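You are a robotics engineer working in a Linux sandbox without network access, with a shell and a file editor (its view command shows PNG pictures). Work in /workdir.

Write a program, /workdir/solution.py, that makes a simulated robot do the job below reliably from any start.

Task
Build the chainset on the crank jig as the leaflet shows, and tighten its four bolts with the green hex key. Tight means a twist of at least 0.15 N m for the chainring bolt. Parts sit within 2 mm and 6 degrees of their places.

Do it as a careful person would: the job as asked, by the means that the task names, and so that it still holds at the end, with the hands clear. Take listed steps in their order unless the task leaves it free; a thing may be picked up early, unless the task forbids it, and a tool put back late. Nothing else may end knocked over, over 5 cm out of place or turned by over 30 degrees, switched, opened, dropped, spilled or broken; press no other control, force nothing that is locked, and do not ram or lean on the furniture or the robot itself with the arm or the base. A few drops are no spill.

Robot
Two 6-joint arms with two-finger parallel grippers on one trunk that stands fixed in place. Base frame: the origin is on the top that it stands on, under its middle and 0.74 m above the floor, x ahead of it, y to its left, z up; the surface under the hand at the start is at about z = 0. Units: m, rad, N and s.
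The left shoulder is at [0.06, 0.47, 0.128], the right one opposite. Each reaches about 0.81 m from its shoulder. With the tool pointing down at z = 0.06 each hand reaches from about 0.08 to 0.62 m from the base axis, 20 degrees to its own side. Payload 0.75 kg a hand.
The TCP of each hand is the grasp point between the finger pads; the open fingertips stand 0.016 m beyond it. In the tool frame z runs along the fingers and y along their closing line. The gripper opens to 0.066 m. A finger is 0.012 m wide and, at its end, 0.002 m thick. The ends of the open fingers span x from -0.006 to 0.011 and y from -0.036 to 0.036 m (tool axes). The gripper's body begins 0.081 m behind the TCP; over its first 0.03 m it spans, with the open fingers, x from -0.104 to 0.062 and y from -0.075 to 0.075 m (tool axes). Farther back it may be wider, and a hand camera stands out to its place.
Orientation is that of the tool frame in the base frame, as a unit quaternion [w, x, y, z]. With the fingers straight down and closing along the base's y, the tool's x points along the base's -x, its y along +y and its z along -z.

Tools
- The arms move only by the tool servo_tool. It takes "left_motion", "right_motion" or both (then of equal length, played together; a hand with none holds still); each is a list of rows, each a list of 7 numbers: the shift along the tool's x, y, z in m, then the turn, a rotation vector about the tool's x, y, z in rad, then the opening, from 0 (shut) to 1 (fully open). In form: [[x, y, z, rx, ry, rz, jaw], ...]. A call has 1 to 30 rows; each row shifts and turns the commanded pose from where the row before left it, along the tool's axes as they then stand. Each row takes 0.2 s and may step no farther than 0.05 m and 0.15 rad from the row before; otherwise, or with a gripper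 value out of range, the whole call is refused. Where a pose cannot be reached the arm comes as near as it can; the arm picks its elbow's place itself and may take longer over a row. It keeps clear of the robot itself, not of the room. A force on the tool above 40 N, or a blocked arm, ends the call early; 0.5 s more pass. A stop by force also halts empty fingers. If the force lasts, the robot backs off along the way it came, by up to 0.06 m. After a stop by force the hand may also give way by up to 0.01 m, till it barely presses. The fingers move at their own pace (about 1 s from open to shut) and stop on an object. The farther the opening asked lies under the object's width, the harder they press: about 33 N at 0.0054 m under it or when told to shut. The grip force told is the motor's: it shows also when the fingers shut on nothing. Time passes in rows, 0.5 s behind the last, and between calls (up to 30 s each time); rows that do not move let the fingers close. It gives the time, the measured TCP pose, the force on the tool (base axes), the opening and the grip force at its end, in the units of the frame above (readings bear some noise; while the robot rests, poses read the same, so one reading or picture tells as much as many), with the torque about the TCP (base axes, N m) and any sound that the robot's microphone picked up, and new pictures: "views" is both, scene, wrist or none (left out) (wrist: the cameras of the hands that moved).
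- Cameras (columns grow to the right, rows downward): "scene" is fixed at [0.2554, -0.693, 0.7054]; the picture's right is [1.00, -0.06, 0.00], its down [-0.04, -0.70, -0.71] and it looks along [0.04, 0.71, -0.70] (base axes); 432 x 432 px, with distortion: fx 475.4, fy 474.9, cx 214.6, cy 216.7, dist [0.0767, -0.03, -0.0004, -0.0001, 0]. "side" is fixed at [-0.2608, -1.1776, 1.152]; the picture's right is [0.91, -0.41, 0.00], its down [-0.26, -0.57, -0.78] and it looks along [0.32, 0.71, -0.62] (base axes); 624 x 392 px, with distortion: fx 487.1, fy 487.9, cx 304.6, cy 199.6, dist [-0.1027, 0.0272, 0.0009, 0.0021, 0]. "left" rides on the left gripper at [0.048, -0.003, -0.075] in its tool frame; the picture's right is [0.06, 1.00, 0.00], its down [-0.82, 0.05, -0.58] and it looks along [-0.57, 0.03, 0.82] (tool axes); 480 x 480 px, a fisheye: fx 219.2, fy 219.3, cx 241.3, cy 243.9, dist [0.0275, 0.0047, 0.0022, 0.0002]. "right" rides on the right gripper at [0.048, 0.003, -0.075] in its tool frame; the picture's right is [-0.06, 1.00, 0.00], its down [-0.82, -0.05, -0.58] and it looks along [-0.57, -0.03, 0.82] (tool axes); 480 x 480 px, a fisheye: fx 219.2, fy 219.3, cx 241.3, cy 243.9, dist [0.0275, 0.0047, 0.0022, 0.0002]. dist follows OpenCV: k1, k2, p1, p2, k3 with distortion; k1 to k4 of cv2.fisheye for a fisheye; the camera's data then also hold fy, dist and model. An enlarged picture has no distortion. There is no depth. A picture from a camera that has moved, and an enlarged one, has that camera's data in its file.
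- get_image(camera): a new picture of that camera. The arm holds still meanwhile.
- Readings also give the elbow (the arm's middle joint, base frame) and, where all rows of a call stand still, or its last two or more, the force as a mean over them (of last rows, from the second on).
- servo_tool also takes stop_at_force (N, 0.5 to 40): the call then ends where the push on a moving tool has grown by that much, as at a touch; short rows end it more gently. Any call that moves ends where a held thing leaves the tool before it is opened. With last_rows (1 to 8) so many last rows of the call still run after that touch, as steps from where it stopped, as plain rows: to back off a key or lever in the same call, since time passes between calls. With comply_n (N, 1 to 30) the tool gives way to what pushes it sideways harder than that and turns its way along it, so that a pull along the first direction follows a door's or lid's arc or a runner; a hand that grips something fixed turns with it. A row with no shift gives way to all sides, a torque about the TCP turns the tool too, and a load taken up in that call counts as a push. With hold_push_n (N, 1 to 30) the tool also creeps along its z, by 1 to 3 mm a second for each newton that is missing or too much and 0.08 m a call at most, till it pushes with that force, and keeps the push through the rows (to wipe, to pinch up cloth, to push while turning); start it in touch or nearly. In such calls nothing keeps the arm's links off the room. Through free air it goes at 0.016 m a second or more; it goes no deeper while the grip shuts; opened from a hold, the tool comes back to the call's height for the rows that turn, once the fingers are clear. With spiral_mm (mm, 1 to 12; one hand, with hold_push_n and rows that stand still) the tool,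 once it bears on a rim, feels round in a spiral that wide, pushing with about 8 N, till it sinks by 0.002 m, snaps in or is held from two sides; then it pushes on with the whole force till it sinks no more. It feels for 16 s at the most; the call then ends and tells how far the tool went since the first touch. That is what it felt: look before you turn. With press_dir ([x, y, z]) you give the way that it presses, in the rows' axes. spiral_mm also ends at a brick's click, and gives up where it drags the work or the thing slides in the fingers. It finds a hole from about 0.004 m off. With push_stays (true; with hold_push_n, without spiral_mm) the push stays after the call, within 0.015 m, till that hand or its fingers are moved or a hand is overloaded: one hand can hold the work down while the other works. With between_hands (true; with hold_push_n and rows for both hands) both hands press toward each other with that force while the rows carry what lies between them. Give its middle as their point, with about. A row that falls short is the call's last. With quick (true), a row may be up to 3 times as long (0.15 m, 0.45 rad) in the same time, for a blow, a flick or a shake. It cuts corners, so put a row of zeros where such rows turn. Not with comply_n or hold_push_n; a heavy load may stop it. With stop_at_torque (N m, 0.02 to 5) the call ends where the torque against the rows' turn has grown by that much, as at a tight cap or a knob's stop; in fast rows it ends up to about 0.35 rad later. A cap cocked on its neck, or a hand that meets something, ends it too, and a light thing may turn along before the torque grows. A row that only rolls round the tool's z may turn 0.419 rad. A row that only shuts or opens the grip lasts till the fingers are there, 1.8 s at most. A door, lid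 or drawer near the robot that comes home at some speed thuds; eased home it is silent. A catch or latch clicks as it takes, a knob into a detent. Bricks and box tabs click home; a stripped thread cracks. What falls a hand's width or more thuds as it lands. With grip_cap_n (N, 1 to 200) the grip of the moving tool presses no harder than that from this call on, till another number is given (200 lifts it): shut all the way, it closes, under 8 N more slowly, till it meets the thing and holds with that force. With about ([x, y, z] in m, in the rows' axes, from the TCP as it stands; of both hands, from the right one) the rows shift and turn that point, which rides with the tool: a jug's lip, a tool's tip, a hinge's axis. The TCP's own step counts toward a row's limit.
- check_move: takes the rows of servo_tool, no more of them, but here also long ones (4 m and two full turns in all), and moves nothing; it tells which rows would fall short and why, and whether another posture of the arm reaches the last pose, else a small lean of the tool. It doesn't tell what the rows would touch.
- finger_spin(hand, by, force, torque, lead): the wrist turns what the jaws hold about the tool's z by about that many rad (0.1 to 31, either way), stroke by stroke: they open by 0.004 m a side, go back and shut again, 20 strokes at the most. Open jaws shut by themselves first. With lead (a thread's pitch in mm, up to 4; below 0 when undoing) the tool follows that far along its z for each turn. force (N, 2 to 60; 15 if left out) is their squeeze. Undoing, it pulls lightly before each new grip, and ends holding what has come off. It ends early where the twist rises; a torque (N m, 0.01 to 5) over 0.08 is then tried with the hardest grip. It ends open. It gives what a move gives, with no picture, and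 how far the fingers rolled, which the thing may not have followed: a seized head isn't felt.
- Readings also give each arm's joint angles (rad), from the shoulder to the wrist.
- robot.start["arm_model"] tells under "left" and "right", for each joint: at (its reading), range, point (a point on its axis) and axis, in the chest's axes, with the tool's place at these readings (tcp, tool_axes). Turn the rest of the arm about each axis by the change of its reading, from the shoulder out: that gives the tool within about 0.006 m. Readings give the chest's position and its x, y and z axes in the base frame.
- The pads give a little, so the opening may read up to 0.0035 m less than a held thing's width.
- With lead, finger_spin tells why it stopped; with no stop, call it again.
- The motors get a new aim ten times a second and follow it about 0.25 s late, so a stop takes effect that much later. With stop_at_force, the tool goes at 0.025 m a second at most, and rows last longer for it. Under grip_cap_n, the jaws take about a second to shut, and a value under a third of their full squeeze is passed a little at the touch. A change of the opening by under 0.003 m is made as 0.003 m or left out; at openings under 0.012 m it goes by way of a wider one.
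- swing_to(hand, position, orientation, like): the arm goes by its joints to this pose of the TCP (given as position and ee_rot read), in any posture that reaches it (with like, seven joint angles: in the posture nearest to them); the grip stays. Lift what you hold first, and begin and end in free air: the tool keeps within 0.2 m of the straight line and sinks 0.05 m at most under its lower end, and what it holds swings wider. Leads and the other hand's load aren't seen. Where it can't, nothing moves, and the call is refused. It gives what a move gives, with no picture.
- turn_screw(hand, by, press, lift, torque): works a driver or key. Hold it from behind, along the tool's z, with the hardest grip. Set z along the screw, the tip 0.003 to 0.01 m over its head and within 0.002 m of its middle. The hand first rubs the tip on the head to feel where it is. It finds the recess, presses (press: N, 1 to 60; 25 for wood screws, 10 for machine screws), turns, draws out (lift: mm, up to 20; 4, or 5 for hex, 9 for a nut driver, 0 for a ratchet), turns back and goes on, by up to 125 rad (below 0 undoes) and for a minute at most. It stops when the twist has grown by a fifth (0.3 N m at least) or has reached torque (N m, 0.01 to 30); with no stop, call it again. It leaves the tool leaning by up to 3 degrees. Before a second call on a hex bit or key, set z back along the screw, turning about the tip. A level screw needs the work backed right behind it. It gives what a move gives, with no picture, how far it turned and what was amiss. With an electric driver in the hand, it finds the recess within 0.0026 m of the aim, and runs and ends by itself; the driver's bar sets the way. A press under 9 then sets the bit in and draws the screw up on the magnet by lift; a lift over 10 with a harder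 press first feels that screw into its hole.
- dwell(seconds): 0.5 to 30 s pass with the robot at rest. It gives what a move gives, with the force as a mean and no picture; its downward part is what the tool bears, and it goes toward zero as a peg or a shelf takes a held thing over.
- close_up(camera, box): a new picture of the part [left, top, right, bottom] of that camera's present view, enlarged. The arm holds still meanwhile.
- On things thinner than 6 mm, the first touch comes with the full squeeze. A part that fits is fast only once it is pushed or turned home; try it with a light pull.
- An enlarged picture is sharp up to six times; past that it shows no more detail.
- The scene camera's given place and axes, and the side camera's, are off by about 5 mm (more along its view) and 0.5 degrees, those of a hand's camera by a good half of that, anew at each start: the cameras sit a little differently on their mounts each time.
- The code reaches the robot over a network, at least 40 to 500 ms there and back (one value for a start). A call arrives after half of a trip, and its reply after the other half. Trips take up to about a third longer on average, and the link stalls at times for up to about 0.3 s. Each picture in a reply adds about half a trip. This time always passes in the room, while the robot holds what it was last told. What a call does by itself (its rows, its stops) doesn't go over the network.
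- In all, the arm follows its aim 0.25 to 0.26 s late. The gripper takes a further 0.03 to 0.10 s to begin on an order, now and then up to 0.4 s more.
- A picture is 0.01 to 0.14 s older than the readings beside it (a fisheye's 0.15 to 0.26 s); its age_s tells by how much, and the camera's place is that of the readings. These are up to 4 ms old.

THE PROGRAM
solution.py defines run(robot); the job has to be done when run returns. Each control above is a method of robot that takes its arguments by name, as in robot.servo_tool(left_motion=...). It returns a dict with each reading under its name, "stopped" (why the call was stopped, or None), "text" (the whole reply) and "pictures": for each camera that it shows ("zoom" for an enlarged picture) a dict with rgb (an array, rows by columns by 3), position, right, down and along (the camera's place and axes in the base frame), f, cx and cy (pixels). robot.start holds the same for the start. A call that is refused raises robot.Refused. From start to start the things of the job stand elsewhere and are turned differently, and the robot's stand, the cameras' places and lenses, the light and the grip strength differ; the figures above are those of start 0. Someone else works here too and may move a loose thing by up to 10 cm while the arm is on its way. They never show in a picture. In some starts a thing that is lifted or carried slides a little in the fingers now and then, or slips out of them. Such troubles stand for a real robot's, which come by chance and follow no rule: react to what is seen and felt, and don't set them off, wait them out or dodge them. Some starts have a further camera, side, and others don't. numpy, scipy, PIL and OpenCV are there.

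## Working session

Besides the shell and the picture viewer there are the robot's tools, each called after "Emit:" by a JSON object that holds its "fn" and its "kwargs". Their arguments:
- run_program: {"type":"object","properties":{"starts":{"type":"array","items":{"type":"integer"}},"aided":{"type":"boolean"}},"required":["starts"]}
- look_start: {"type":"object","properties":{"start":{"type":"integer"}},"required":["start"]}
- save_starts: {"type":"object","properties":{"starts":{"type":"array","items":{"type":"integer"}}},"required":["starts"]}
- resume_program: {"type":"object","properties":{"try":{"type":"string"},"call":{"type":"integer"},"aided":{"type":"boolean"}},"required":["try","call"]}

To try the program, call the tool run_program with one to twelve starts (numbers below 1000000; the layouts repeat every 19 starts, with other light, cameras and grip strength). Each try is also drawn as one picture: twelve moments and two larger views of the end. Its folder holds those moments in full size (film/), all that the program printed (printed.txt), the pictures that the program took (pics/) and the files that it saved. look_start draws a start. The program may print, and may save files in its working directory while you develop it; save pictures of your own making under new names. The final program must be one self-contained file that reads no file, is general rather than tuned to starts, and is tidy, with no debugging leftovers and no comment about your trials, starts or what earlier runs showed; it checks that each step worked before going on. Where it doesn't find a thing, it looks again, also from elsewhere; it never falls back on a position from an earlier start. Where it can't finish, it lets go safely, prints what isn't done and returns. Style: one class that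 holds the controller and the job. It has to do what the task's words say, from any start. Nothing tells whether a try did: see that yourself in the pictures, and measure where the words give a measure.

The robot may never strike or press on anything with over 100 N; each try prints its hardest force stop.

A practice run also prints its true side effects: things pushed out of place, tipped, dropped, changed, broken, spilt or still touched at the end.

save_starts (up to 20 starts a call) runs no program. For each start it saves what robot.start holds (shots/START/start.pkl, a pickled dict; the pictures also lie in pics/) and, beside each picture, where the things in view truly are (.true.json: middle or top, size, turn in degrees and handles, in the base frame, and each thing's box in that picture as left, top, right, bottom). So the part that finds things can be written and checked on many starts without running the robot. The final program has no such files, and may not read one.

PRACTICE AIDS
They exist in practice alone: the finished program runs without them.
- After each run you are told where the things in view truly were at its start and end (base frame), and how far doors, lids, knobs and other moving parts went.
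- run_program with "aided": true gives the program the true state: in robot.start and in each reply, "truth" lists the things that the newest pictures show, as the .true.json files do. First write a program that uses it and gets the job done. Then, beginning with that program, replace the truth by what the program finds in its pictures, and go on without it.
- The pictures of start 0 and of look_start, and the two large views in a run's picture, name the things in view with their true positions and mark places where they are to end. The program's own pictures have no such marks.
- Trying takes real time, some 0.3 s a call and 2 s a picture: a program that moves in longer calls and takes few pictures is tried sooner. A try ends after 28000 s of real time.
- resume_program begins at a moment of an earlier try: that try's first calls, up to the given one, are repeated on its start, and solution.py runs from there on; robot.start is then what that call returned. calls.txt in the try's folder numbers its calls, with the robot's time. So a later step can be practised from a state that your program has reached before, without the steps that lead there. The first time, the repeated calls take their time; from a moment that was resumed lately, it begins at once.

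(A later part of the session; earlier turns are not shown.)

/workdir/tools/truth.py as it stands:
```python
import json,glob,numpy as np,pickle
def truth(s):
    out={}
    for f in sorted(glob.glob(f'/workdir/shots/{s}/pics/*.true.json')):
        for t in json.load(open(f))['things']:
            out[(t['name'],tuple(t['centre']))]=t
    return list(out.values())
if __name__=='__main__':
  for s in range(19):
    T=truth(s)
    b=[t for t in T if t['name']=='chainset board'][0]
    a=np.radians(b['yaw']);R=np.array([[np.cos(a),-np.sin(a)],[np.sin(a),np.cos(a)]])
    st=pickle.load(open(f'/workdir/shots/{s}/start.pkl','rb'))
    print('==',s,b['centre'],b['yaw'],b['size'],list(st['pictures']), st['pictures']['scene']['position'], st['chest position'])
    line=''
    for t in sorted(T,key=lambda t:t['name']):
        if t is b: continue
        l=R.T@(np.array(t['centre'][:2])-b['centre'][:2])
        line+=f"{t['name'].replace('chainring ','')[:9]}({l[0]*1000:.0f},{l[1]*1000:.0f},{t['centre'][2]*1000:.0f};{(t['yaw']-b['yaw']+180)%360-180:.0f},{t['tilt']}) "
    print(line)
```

Emit:
{"fn": "run_program", "kwargs": {"starts": [0]}}

```text
start 0: the program ran to its end; ended at 6 s after 11 calls; force stops 0; side effects: none; picture: runs/003_start0/film.png
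truly, at the start (base frame, m): crank arm middle [0.458, 0.05, 0.037], turned -84.0 degrees; chain guard middle [0.402, 0.306, 0.028], turned -84.0 degrees; big chainring middle [0.457, -0.181, 0.026], turned -84.0 degrees; small chainring middle [0.241, 0.249, 0.026], turned -84.0 degrees; chainring spacer middle [0.318, -0.165, 0.023], turned -84.0 degrees; chainring spacer middle [0.322, -0.201, 0.023], turned -84.0 degrees; chainring spacer middle [0.325, -0.236, 0.023], turned -84.0 degrees; chainring spacer middle [0.329, -0.272, 0.023], turned -84.0 degrees; chainring bolt middle [0.212, -0.196, 0.006], turned -174.0 degrees; chainring bolt middle [0.4, -0.004, 0.018], turned 112.0 degrees; chainring bolt middle [0.285, -0.167, 0.018], turned 81.0 degrees; chainring bolt middle [0.413, -0.339, 0.006], turned -126.0 degrees; chainset board middle [0.359, 0.036, 0.024], turned -84.0 degrees; crank jig middle [0.289, -0.012, 0.032], turned -84.0 degrees; hex key middle [0.385, -0.309, 0.064], turned 6.0 degrees; chainset leaflet middle [0.642, 0.051, 0.133], turned -83.0 degrees
truly, at the end (base frame, m): crank arm middle [0.458, 0.05, 0.037], turned -84.0 degrees; chain guard middle [0.402, 0.306, 0.028], turned -84.0 degrees; big chainring middle [0.457, -0.181, 0.026], turned -84.0 degrees; small chainring middle [0.241, 0.249, 0.026], turned -84.0 degrees; chainring spacer middle [0.318, -0.165, 0.023], turned -84.0 degrees; chainring spacer middle [0.322, -0.201, 0.023], turned -84.0 degrees; chainring spacer middle [0.325, -0.236, 0.023], turned -84.0 degrees; chainring spacer middle [0.329, -0.272, 0.023], turned -84.0 degrees; chainring bolt middle [0.212, -0.196, 0.006], turned -174.0 degrees; chainring bolt middle [0.4, -0.004, 0.018], turned 112.0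 degrees; chainring bolt middle [0.285, -0.167, 0.018], turned 81.0 degrees; chainring bolt middle [0.413, -0.339, 0.006], turned -126.0 degrees; chainset board middle [0.359, 0.036, 0.024], turned -84.0 degrees; crank jig middle [0.289, -0.012, 0.032], turned -84.0 degrees; chainset leaflet middle [0.642, 0.051, 0.133], turned -83.0 degrees; hex key middle [0.385, -0.309, 0.064], turned 6.0 degrees
.3301, 0.388]
left joints allow a turn about the tool's z of: [3.665, -2.443]
chest position: [0.0001, -0.0, 0.128]
chest axes: [[1.0, 0.0, 0.0], [0.0, 1.0, 0.0], [0.0, 0.0, 1.0]]
right [0.42, 0.04, 0.24] -> clock: 3.2
left_position: [0.3012, 0.2972, 0.2475]
left_ee_rot: [-0.003, 0.0, 1.0, 0.001]
left_contact_force: [3.7, -2.4, 1.3]
left_moment: [0.03, 0.0, -0.01]
left_opening: 0.066
left_grip_force: 0.0
left_joint angles: [0.62, -0.202, 0.0, 1.728, 0.003, 1.621, 0.62]
left_elbow: [0.058, 0.471, 0.4341]
right_position: [0.3391, -0.0304, 0.2652]
right_ee_rot: [0.077, 0.001, 0.997, 0.003]
right_contact_force: [-2.0, -2.8, -1.3]
right_moment: [0.11, -0.01, 0.03]
right_opening: 0.066
right_grip_force: 0.0
right_joint angles: [1.054, 0.749, 0.0, 0.279, -0.145, 2.032, 0.986]
right_elbow: [0.182, -0.255, 0.307]
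right hand out of reach, approached as far as the arm can: row 4 (row 4: the arm is stretched; short by 0.026 m and 0.052 rad)
right joints allow a turn about the tool's z of: [2.094, -4.014]
chest position: [0.0001, -0.0, 0.128]
chest axes: [[1.0, 0.0, 0.0], [0.0, 1.0, 0.0], [0.0, 0.0, 1.0]]
0.51 times; it has an f, cx and cy of its own
{'position': array([ 0.2805, -0.027 ,  0.333 ]), 'right': array([0.0595, 0.9981, 0.0144]), 'down': array([ 0.7188, -0.0528,  0.6931]), 'along': array([ 0.6926, -0.0309, -0.7206]), 'f': 111.9, 'cx': 239.8, 'cy': 239.8, 'age_s': 0.232} (480, 480, 3)
3.39 times; it has an f, cx and cy of its own
{'position': array([ 0.2805, -0.027 ,  0.3331]), 'right': array([0.0596, 0.9981, 0.0145]), 'down': array([ 0.7187, -0.053 ,  0.6933]), 'along': array([ 0.6927, -0.031 , -0.7205]), 'f': 742.1, 'cx': 484.0, 'cy': 378.0, 'age_s': 0.255} (480, 480, 3)
right [0.4, 0.04, 0.2] -> clock: 5.4
left_position: [0.3012, 0.2972, 0.2475]
left_ee_rot: [-0.003, 0.0, 1.0, 0.001]
left_contact_force: [2.7, -3.0, 1.5]
left_moment: [-0.01, 0.0, 0.01]
left_opening: 0.066
left_grip_force: 0.2
left_joint angles: [0.62, -0.202, 0.0, 1.728, 0.003, 1.621, 0.62]
left_elbow: [0.058, 0.471, 0.4341]
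right_position: [0.4004, 0.0369, 0.2001]
right_ee_rot: [0.429, 0.0, 0.903, -0.002]
right_contact_force: [0.4, 1.7, 0.9]
right_moment: [-0.08, 0.11, -0.11]
right_opening: 0.066
right_grip_force: 0.0
right_joint angles: [1.22, 0.71, 0.0, 0.829, -0.85, 1.326, 1.318]
right_elbow: [0.143, -0.2441, 0.3168]
right joints allow a turn about the tool's z of: [1.745, -4.363]
chest position: [0.0001, -0.0, 0.128]
chest axes: [[1.0, 0.0, 0.0], [0.0, 1.0, 0.0], [0.0, 0.0, 1.0]]
taken
```

```bash
cd /workdir/runs/003_start0 && ls . pics film; cat calls.txt; head -40 printed.txt; python3 - <<'E'
from PIL import Image
import glob
fs=sorted(glob.glob('pics/*zoom*.png'))+sorted(glob.glob('pics/*right.png'))[1:]
print(fs)
im=Image.new('RGB',(480*3,480*3))
for k,f in enumerate(fs[:9]):
    im.paste(Image.open(f).rotate(180),((k%3)*480,(k//3)*480))
im.save('/workdir/pics/m.png')
E
```

```text
.:
calls.txt
film
film.png
pics
printed.txt
solution.py

film:
00_0s.png
01_0s.png
02_5s.png
03_5s.png
04_5s.png
05_5s.png
06_6s.png
07_6s.png
08_6s.png
09_6s.png
10_6s.png
11_6s.png

pics:
000_left.json
000_left.png
000_right.json
000_right.png
000_scene.json
000_scene.png
000_side.json
000_side.png
002_right.json
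002_right.png
003_zoom.json
003_zoom.png
004_zoom.json
004_zoom.png
005_right.json
005_right.png
007_zoom.json
007_zoom.png
008_zoom.json
008_zoom.png
009_zoom.json
009_zoom.png
010_zoom.json
010_zoom.png
011_zoom.json
011_zoom.png
012_scene.json
012_scene.png
1 1.9 s servo_tool
2 3.2 s servo_tool
3 3.3 s close_up
4 3.4 s close_up
5 5.4 s servo_tool
6 5.5 s close_up
7 5.6 s close_up
8 5.7 s close_up
9 5.7 s close_up
10 5.8 s close_up
11 5.9 s get_image
['Refused', '_answer', '_n', 'start']
left [0.3, 0.3, 0.25] -> clock: 1.9
left_position: [0.3018, 0.2972, 0.2476]
left_ee_rot: [-0.003, -0.001, 1.0, 0.0]
left_contact_force: [3.0, -2.2, 1.8]
left_moment: [-0.03, -0.01, -0.02]
left_opening: 0.066
left_grip_force: 0.0
left_joint angles: [0.62, -0.201, 0.0, 1.726, 0.003, 1.621, 0.62]
left_elbow: [0.0589, 0.471, 0.434]
right_position: [0.2782, -0.0829, 0.279]
right_ee_rot: [-0.003, 0.0, 1.0, -0.005]
right_contact_force: [-0.5, -0.5, 0.0]
right_moment: [0.06, -0.03, -0.01]
right_opening: 0.066
right_grip_force: 0.1
right_joint angles: [1.058, 0.356, 0.0, 0.909, 0.0, 1.888, 1.056]
right_elbow: [0.1389, -0.3301, 0.388]
left joints allow a turn about the tool's z of: [3.665, -2.443]
chest position: [0.0001, -0.0, 0.128]
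chest axes: [[1.0, 0.0, 0.0], [0.0, 1.0, 0.0], [0.0, 0.0, 1.0]]
right [0.42, 0.04, 0.24] -> clock: 3.2
left_position: [0.3012, 0.2972, 0.2475]
left_ee_rot: [-0.003, 0.0, 1.0, 0.001]
left_contact_force: [3.7, -2.4, 1.3]
left_moment: [0.03, 0.0, -0.01]
left_opening: 0.066
left_grip_force: 0.0
left_joint angles: [0.62, -0.202, 0.0, 1.728, 0.003, 1.621, 0.62]
left_elbow: [0.058, 0.471, 0.4341]
right_position: [0.3391, -0.0304, 0.2652]
right_ee_rot: [0.077, 0.001, 0.997, 0.003]
right_contact_force: [-2.0, -2.8, -1.3]
right_moment: [0.11, -0.01, 0.03]
right_opening: 0.066
right_grip_force: 0.0
right_joint angles: [1.054, 0.749, 0.0, 0.279, -0.145, 2.032, 0.986]
right_elbow: [0.182, -0.255, 0.307]
right hand out of reach, approached as far as the arm can: row 4 (row 4: the arm is stretched; short by 0.026 m and 0.052 rad)
right joints allow a turn about the tool's z of: [2.094, -4.014]
['pics/003_zoom.png', 'pics/004_zoom.png', 'pics/007_zoom.png', 'pics/008_zoom.png', 'pics/009_zoom.png', 'pics/010_zoom.png', 'pics/011_zoom.png', 'pics/002_right.png', 'pics/005_right.png']
```

View /workdir/pics/m.png

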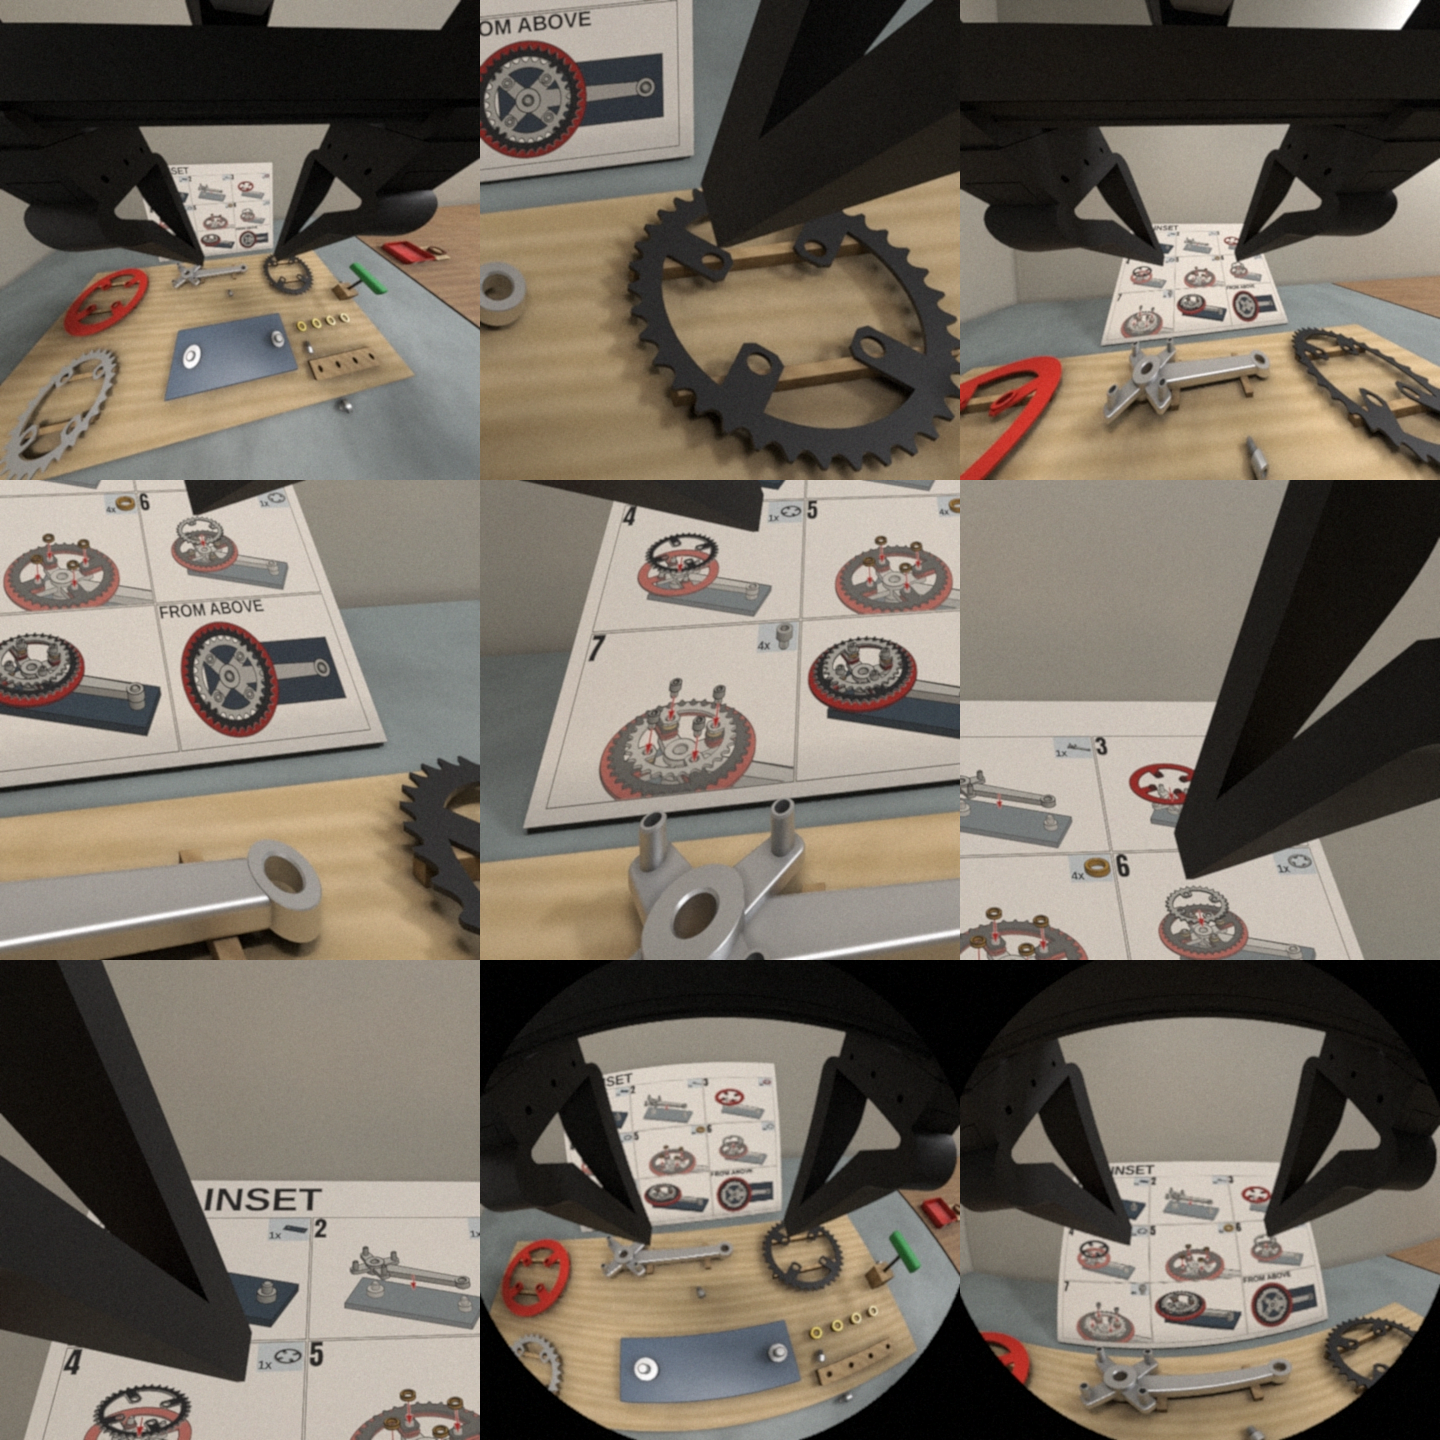

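View /workdir/runs/003_start0/film.png

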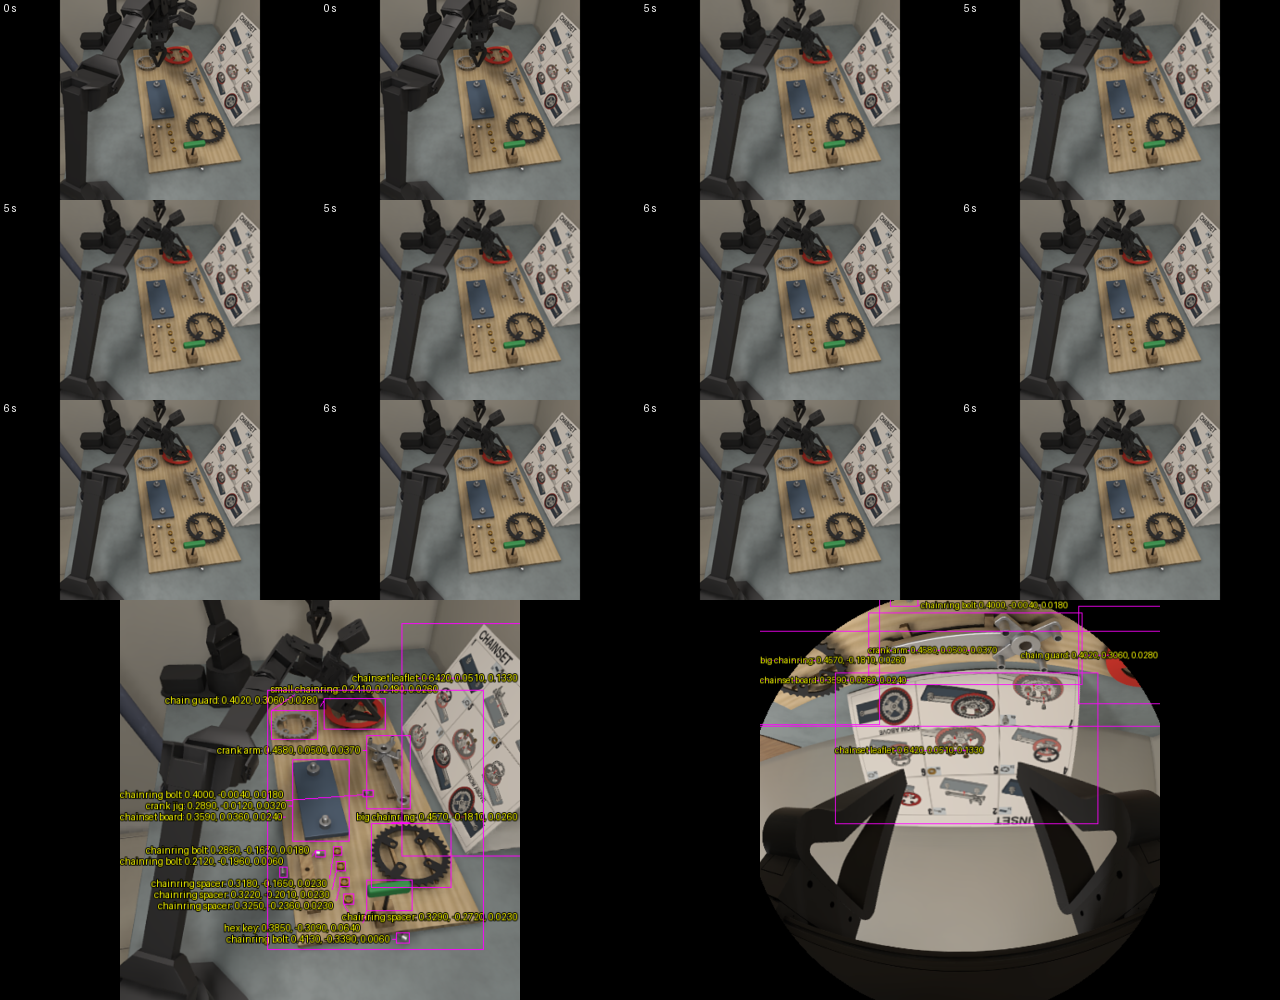

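```bash
cd /workdir
python3 - <<'E'
import sys; sys.path.insert(0,'tools')
from truth import *
for s in range(19):
    T=truth(s)
    b=[t for t in T if t['name']=='chainset board'][0]
    a=np.radians(b['yaw']);R=np.array([[np.cos(a),-np.sin(a)],[np.sin(a),np.cos(a)]])
    W=lambda l:np.array(b['centre'][:2])+R@np.array(l)/1000
    L=np.array([.06,.47]);Rr=np.array([.06,-.47])
    d=lambda p:'%.0f/%.0f'%(np.linalg.norm(p-L)*1000,np.linalg.norm(p-Rr)*1000)
    print(s,'hub',d(W([-40,-75])),'pedal',d(W([125,-75])),'crank',d(W([-30,100])),'big',d(W([225,75])),'sp',d(W([195,-62])),d(W([303,-62])),'key',d(W([345,-10])),'guard',d(W([-265,70])),'| bolts',[d(np.array(t['centre'][:2])) for t in T if 'bolt' in t['name']])
E
cat > tools/base.py <<'E'
import numpy as np, pickle, cv2
from scipy.spatial.transform import Rotation as Rot
DOWN=np.diag([-1.,1,-1])
def rv(v): return Rot.from_rotvec(v).as_matrix()
def pose(r,h):
    q=r[h+'_ee_rot']; return np.array(r[h+'_position']),Rot.from_quat([q[1],q[2],q[3],q[0]]).as_matrix()
def ori(yaw=0,pitch=0):
    return rv([0,0,np.radians(yaw)])@DOWN@rv([0,np.radians(pitch),0])
class X:
    def __init__(s,robot):
        s.robot=robot; s.r=robot.start; s.cmd={h:pose(s.r,h) for h in('left','right')}; s.log=[]; s.jaw={'left':1,'right':1}
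        s.cams={h:robot.start['pictures'].get(h) for h in ('left','right','scene','side')}
    def go(s,h,p,R=None,jaw=None,step=0.03,extra=0,**kw):
        p0,R0=s.cmd[h]; p=np.array(p,float)
        if R is None: R=R0
        if jaw is None: jaw=s.jaw[h]
        s.jaw[h]=jaw
        v=Rot.from_matrix(R0.T@R).as_rotvec()
        n=int(max(np.linalg.norm(p-p0)/step,np.linalg.norm(v)/0.13))+1
        rows=[];Rc=R0
        for i in range(n):
            rows.append(list(Rc.T@(p-p0)/n)+list(v/n)+[jaw]); Rc=Rc@rv(v/n)
        rows+=[[0]*6+[jaw]]*extra
        while rows:
            s.r=s.robot.servo_tool(**{h+'_motion':rows[:30]},**kw); rows=rows[30:]
        s.cmd[h]=(p,R)
        for l in s.r['text'].split('\n'):
            if 'reach' in l or 'stop' in l: print(l)
        s.log.append(dict(kind='move',h=h,cmd=s.cmd[h],r={k:v for k,v in s.r.items() if k not in('pictures',)}))
        return s.r
    def zoom(s,h,target,half,tag=''):
        c=s.cams[h]
        if h in('left','right'):
            p,R=pose(s.r,h); p0,R0=pose(s.robot.start,h)
            M=R@R0.T; pos=p+M@(c['position']-p0); A=np.array([M@c[k] for k in('right','down','along')])
            v=A@(np.array(target)-pos); th=np.arctan2(np.hypot(v[0],v[1]),v[2]); d=c['dist']
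            rr=th*(1+d[0]*th**2+d[1]*th**4+d[2]*th**6+d[3]*th**8)/np.hypot(v[0],v[1])
            u=np.array([c['cx']+c['f']*rr*v[0],c['cy']+c['fy']*rr*v[1]])
        else:
            A=np.array([c[k] for k in('right','down','along')]); v=A@(np.array(target)-c['position'])
            u=np.array([c['cx']+c['f']*v[0]/v[2],c['cy']+c['fy']*v[1]/v[2]])
        H,W=c['rgb'].shape[:2]
        u=np.clip(u,half,[W-half,H-half])
        return s.box(h,[int(u[0]-half),int(u[1]-half),int(u[0]+half),int(u[1]+half)],tag)
    def box(s,h,box,tag=''):
        r=s.robot.close_up(camera=h,box=box)
        s.log.append(dict(kind='pic',h=h,tag=tag,box=box,pic=r['pictures']['zoom'],cmd=s.cmd.get(h),r={k:v for k,v in s.r.items() if k!='pictures'},keys=list(r)))
        return r['pictures']['zoom']
    def full(s,h,tag=''):
        r=s.robot.get_image(camera=h)
        s.log.append(dict(kind='pic',h=h,tag=tag,box=None,pic=r['pictures'][h],cmd=s.cmd.get(h),r={k:v for k,v in s.r.items() if k!='pictures'},keys=list(r)))
    def save(s): pickle.dump(s.log,open('log.pkl','wb'))
E
cat > exp.py <<'E'
def run(robot):
    x=X(robot)
    a=np.radians(-84); B=rv([0,0,a]); W=lambda *l:np.array([.359,.036,0])+B@np.array(l)/1000
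    x.go('right',[.2,-.35,.25],ori(0))
    x.go('left',[.2,.35,.25],ori(0),extra=2)
    for n,t,hf in [('jig',W(40,-75,30),55),('hubpin',W(-40,-75,40),36),('crank',W(-70,100,40),36),('guard',W(-265,70,30),36),('small',W(-225,-96,30),36)]:
        x.zoom('scene',t,hf,n)
    def look(h,n,t,dist,yaw,pitch,halves):
        R=ori(yaw,pitch); cam=np.array([.048,0,-.075]); along=np.array([-.45,0,.89])
        p=t-R@(cam+along*dist)
        x.go(h,p,R,extra=3)
        print(n,np.round(pose(x.r,h)[0]-p,4))
        x.full(h,n)
        for hf in halves: x.zoom(h,t,hf,n)
    look('left','small',W(-225,-96,27),.19,0,25,[85])
    look('left','guard',W(-265,70,30),.22,0,25,[100])
    look('left','crankhub',W(-75,100,45),.16,0,25,[80])
    look('left','crankhub2',W(-75,100,45),.16,-60,-15,[80,40])
    look('left','crank',W(-4,100,45),.24,-30,10,[110])
    look('left','jig',W(40,-75,30),.24,0,15,[115])
    look('left','hubpin',W(-40,-75,40),.15,-60,-15,[50])
    x.go('left',[.2,.35,.25],ori(0))
    look('right','big',W(225,75,27),.22,20,20,[95])
    look('right','pedal',W(90,100,37),.17,40,-5,[60])
    look('right','pedalpin',W(125,-75,40),.15,60,-15,[50])
    look('right','spacers',W(245,-90,22),.19,0,15,[95])
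    look('right','spacer',W(195,-62,22),.15,0,0,[50])
    look('right','bolt',W(194,-95,18),.15,0,0,[40])
    x.go('right',[.25,-.25,.25],ori(0))
    look('right','key',W(345,-10,70),.22,90,-10,[80])
    look('right','key',W(345,-10,70),.22,0,-10,[80])
    x.save()
E
cat tools/base.py exp.py > solution.py
```

```text
0 hub 458/581 pedal 614/443 crank 558/674 big 762/492 sp 685/400 789/334 key 843/363 guard 378/848 | bolts ['683/313', '583/577', '676/377', '883/377']
1 hub 487/547 pedal 642/406 crank 587/637 big 791/453 sp 713/361 817/295 key 872/325 guard 405/814 | bolts ['385/619', '581/551', '819/205', '619/366']
2 hub 487/522 pedal 638/365 crank 598/582 big 792/370 sp 708/306 810/217 key 866/230 guard 427/781 | bolts ['737/209', '676/427', '826/160', '631/318']
3 hub 464/517 pedal 627/370 crank 533/598 big 758/408 sp 698/321 805/250 key 854/279 guard 325/781 | bolts ['865/361', '557/397', '714/285', '841/184']
4 hub 495/546 pedal 641/394 crank 612/617 big 799/413 sp 710/340 811/258 key 869/276 guard 450/808 | bolts ['718/263', '897/227', '814/226', '911/272']
5 hub 423/591 pedal 571/432 crank 542/645 big 728/422 sp 640/371 742/276 key 799/277 guard 389/848 | bolts ['371/652', '704/348', '742/224', '752/294']
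6 hub 454/589 pedal 609/451 crank 556/682 big 758/499 sp 680/408 784/342 key 838/370 guard 379/856 | bolts ['672/567', '544/447', '873/345', '807/307']
7 hub 492/573 pedal 633/421 crank 619/645 big 795/440 sp 701/368 800/285 key 859/302 guard 470/836 | bolts ['655/497', '580/409', '886/270', '575/553']
8 hub 457/563 pedal 609/411 crank 565/634 big 761/429 sp 680/357 783/275 key 838/291 guard 395/826 | bolts ['866/252', '815/205', '557/413', '671/292']
9 hub 385/661 pedal 535/515 crank 503/742 big 690/541 sp 605/465 708/386 key 764/402 guard 354/927 | bolts ['463/710', '345/629', '427/560', '667/323']
10 hub 424/576 pedal 576/418 crank 533/632 big 728/412 sp 647/358 750/264 key 806/268 guard 368/834 | bolts ['809/144', '790/151', '603/452', '570/484']
11 hub 466/565 pedal 613/411 crank 582/632 big 770/423 sp 683/355 785/269 key 842/283 guard 422/826 | bolts ['563/415', '528/619', '681/292', '865/373']
12 hub 473/565 pedal 619/411 crank 593/632 big 777/422 sp 688/355 789/269 key 847/282 guard 436/826 | bolts ['801/231', '528/596', '711/301', '787/198']
13 hub 460/558 pedal 611/403 crank 571/624 big 765/414 sp 681/347 784/261 key 840/274 guard 404/819 | bolts ['746/222', '474/610', '492/477', '735/334']
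14 hub 475/564 pedal 626/419 crank 582/648 big 779/455 sp 697/371 800/298 key 856/322 guard 410/830 | bolts ['435/653', '859/129', '552/557', '724/387']
15 hub 474/518 pedal 634/369 crank 559/595 big 774/400 sp 705/318 811/243 key 863/269 guard 362/782 | bolts ['663/303', '414/538', '714/279', '605/355']
16 hub 469/563 pedal 619/412 crank 581/636 big 773/433 sp 689/359 791/277 key 847/295 guard 415/826 | bolts ['620/328', '515/574', '880/267', '815/217']
17 hub 475/573 pedal 618/419 crank 600/640 big 779/429 sp 686/363 786/276 key 844/288 guard 449/834 | bolts ['838/232', '523/430', '832/152', '768/317']
18 hub 448/568 pedal 606/425 crank 539/655 big 749/466 sp 677/379 782/309 key 835/335 guard 353/834 | bolts ['753/297', '495/617', '633/482', '454/516']
```

Emit:
{"fn": "run_program", "kwargs": {"starts": [0]}}

```text
start 0: the program ran to its end; ended at 52 s after 55 calls; force stops 0; side effects: none; picture: runs/004_start0/film.png
truly, at the start (base frame, m): crank arm middle [0.458, 0.05, 0.037], turned -84.0 degrees; chain guard middle [0.402, 0.306, 0.028], turned -84.0 degrees; big chainring middle [0.457, -0.181, 0.026], turned -84.0 degrees; small chainring middle [0.241, 0.249, 0.026], turned -84.0 degrees; chainring spacer middle [0.318, -0.165, 0.023], turned -84.0 degrees; chainring spacer middle [0.322, -0.201, 0.023], turned -84.0 degrees; chainring spacer middle [0.325, -0.236, 0.023], turned -84.0 degrees; chainring spacer middle [0.329, -0.272, 0.023], turned -84.0 degrees; chainring bolt middle [0.212, -0.196, 0.006], turned -174.0 degrees; chainring bolt middle [0.4, -0.004, 0.018], turned 112.0 degrees; chainring bolt middle [0.285, -0.167, 0.018], turned 81.0 degrees; chainring bolt middle [0.413, -0.339, 0.006], turned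 -126.0 degrees; chainset board middle [0.359, 0.036, 0.024], turned -84.0 degrees; crank jig middle [0.289, -0.012, 0.032], turned -84.0 degrees; hex key middle [0.385, -0.309, 0.064], turned 6.0 degrees; chainset leaflet middle [0.642, 0.051, 0.133], turned -83.0 degrees
truly, at the end (base frame, m): crank arm middle [0.458, 0.05, 0.037], turned -84.0 degrees; chain guard middle [0.402, 0.306, 0.028], turned -84.0 degrees; big chainring middle [0.457, -0.181, 0.026], turned -84.0 degrees; small chainring middle [0.241, 0.249, 0.026], turned -84.0 degrees; chainring spacer middle [0.318, -0.165, 0.023], turned -84.0 degrees; chainring spacer middle [0.322, -0.201, 0.023], turned -84.0 degrees; chainring spacer middle [0.325, -0.236, 0.023], turned -84.0 degrees; chainring spacer middle [0.329, -0.272, 0.023], turned -84.0 degrees; chainring bolt middle [0.212, -0.196, 0.006], turned -174.0 degrees; chainring bolt middle [0.4, -0.004, 0.018], turned 112.0 degrees; chainring bolt middle [0.285, -0.167, 0.018], turned 81.0 degrees; chainring bolt middle [0.413, -0.339, 0.006], turned -126.0 degrees; hex key middle [0.385, -0.309, 0.064], turned 6.0 degrees; crank jig middle [0.289, -0.012, 0.032], turned -84.0 degrees; chainset board middle [0.359, 0.036, 0.024], turned -84.0 degrees; scrap tray middle [0.522, -0.661, 0.013], turned -84.0 degrees
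small [-0.0022  0.0011  0.0011]
guard [-0.0029  0.0004  0.0023]
left hand out of reach, approached as far as the arm can: row 7 (row 7: joint 5 at its end (1 is at the shoulder); short by 0.02 m and 0.0 rad)
crankhub [-0.0014  0.0187  0.0065]
crankhub2 [-0.0056  0.0185 -0.0068]
left hand out of reach, approached as far as the arm can: row 6 (row 6: the arm is stretched; short by 0.011 m and 0.052 rad)
crank [-0.0045  0.0292 -0.0018]
jig [-0.0056  0.0329 -0.0205]
hubpin [-0.0007  0.0304 -0.0152]
big [-0.0002  0.0014  0.0023]
pedal [ 0.0006 -0.003  -0.017 ]
pedalpin [ 0.0021 -0.0019 -0.0048]
spacers [-0.0014 -0.0004 -0.0044]
spacer [-0.0009 -0.0025  0.0055]
bolt [ 0.0011 -0.0006 -0.0045]
key [-0.0036 -0.0017  0.0003]
key [ 0.0008  0.0001 -0.003 ]
```

```bash
cd /workdir && ls runs/004_start0 && cat > tools/mont.py <<'E'
import pickle,numpy as np,cv2,sys
def mont(ims,cols,out,labels=None,size=None):
    if size: ims=[cv2.resize(i,(size,int(size*i.shape[0]/i.shape[1])),interpolation=cv2.INTER_AREA) for i in ims]
    h=max(i.shape[0] for i in ims);w=max(i.shape[1] for i in ims)
    M=np.zeros((h*((len(ims)+cols-1)//cols),w*cols,3),np.uint8)
    for k,i in enumerate(ims):
        i=np.ascontiguousarray(i)
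        if labels: cv2.putText(i,str(labels[k]),(4,16),0,0.55,(0,255,255),1,cv2.LINE_AA)
        M[(k//cols)*h:(k//cols)*h+i.shape[0],(k%cols)*w:(k%cols)*w+i.shape[1]]=i
    cv2.imwrite(out,M[...,::-1])
E
python3 - <<'E'
import sys; sys.path.insert(0,'tools')
from mont import *
L=pickle.load(open('runs/004_start0/log.pkl','rb'))
P=[l for l in L if l['kind']=='pic' and l['box']]
for i,l in enumerate(P): print(i,l['tag'],l['box'],l['pic']['rgb'].shape,l['pic']['f'],l['pic']['cx'],l['pic']['cy'])
print(P[6]['keys'])
mont([l['pic']['rgb'].copy() for l in P[:12]],4,'pics/m.png',[f"{i} {l['tag']}" for i,l in enumerate(P[:12])])
mont([l['pic']['rgb'].copy() for l in P[12:]],3,'pics/m2.png',[f"{i+12} {l['tag']}" for i,l in enumerate(P[12:])])
E
```

```text
calls.txt
film
film.png
log.pkl
pics
printed.txt
solution.py
0 jig [155, 160, 265, 270] (432, 432, 3) 1867.0 233.8 222.6
1 hubpin [168, 150, 240, 222] (432, 432, 3) 2853.3 279.3 399.9
2 crank [244, 133, 316, 205] (432, 432, 3) 2859.5 -176.4 502.3
3 guard [212, 88, 284, 160] (432, 432, 3) 2859.5 15.7 771.5
4 small [148, 104, 220, 176] (432, 432, 3) 2856.4 399.4 675.4
5 small [152, 128, 322, 298] (480, 480, 3) 536.7 253.3 333.2
6 guard [139, 113, 339, 313] (480, 480, 3) 433.8 246.3 321.7
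7 crankhub [136, 130, 296, 290] (480, 480, 3) 567.1 322.3 349.0
8 crankhub2 [152, 157, 312, 317] (480, 480, 3) 596.4 270.1 262.4
9 crankhub2 [192, 197, 272, 277] (480, 480, 3) 1280.9 296.4 281.8
10 crank [110, 112, 330, 332] (480, 480, 3) 382.2 295.0 296.5
11 jig [90, 103, 320, 333] (480, 480, 3) 343.5 329.8 305.4
12 hubpin [169, 200, 269, 300] (480, 480, 3) 999.5 349.3 209.6
13 big [146, 115, 336, 305] (480, 480, 3) 462.1 240.7 332.5
14 pedal [187, 168, 307, 288] (480, 480, 3) 823.5 215.9 306.0
15 pedalpin [196, 168, 296, 268] (480, 480, 3) 997.1 216.5 366.6
16 spacers [148, 119, 338, 309] (480, 480, 3) 465.8 234.9 322.2
17 spacer [195, 158, 295, 258] (480, 480, 3) 985.5 221.2 414.1
18 bolt [204, 173, 284, 253] (480, 480, 3) 1259.9 223.3 426.3
19 key [159, 131, 319, 291] (480, 480, 3) 576.4 247.4 343.9
20 key [163, 133, 323, 293] (480, 480, 3) 578.8 234.2 337.7
['stopped', 'text', '1.98 times; it has an f, cx and cy of its own', 'pictures']
```

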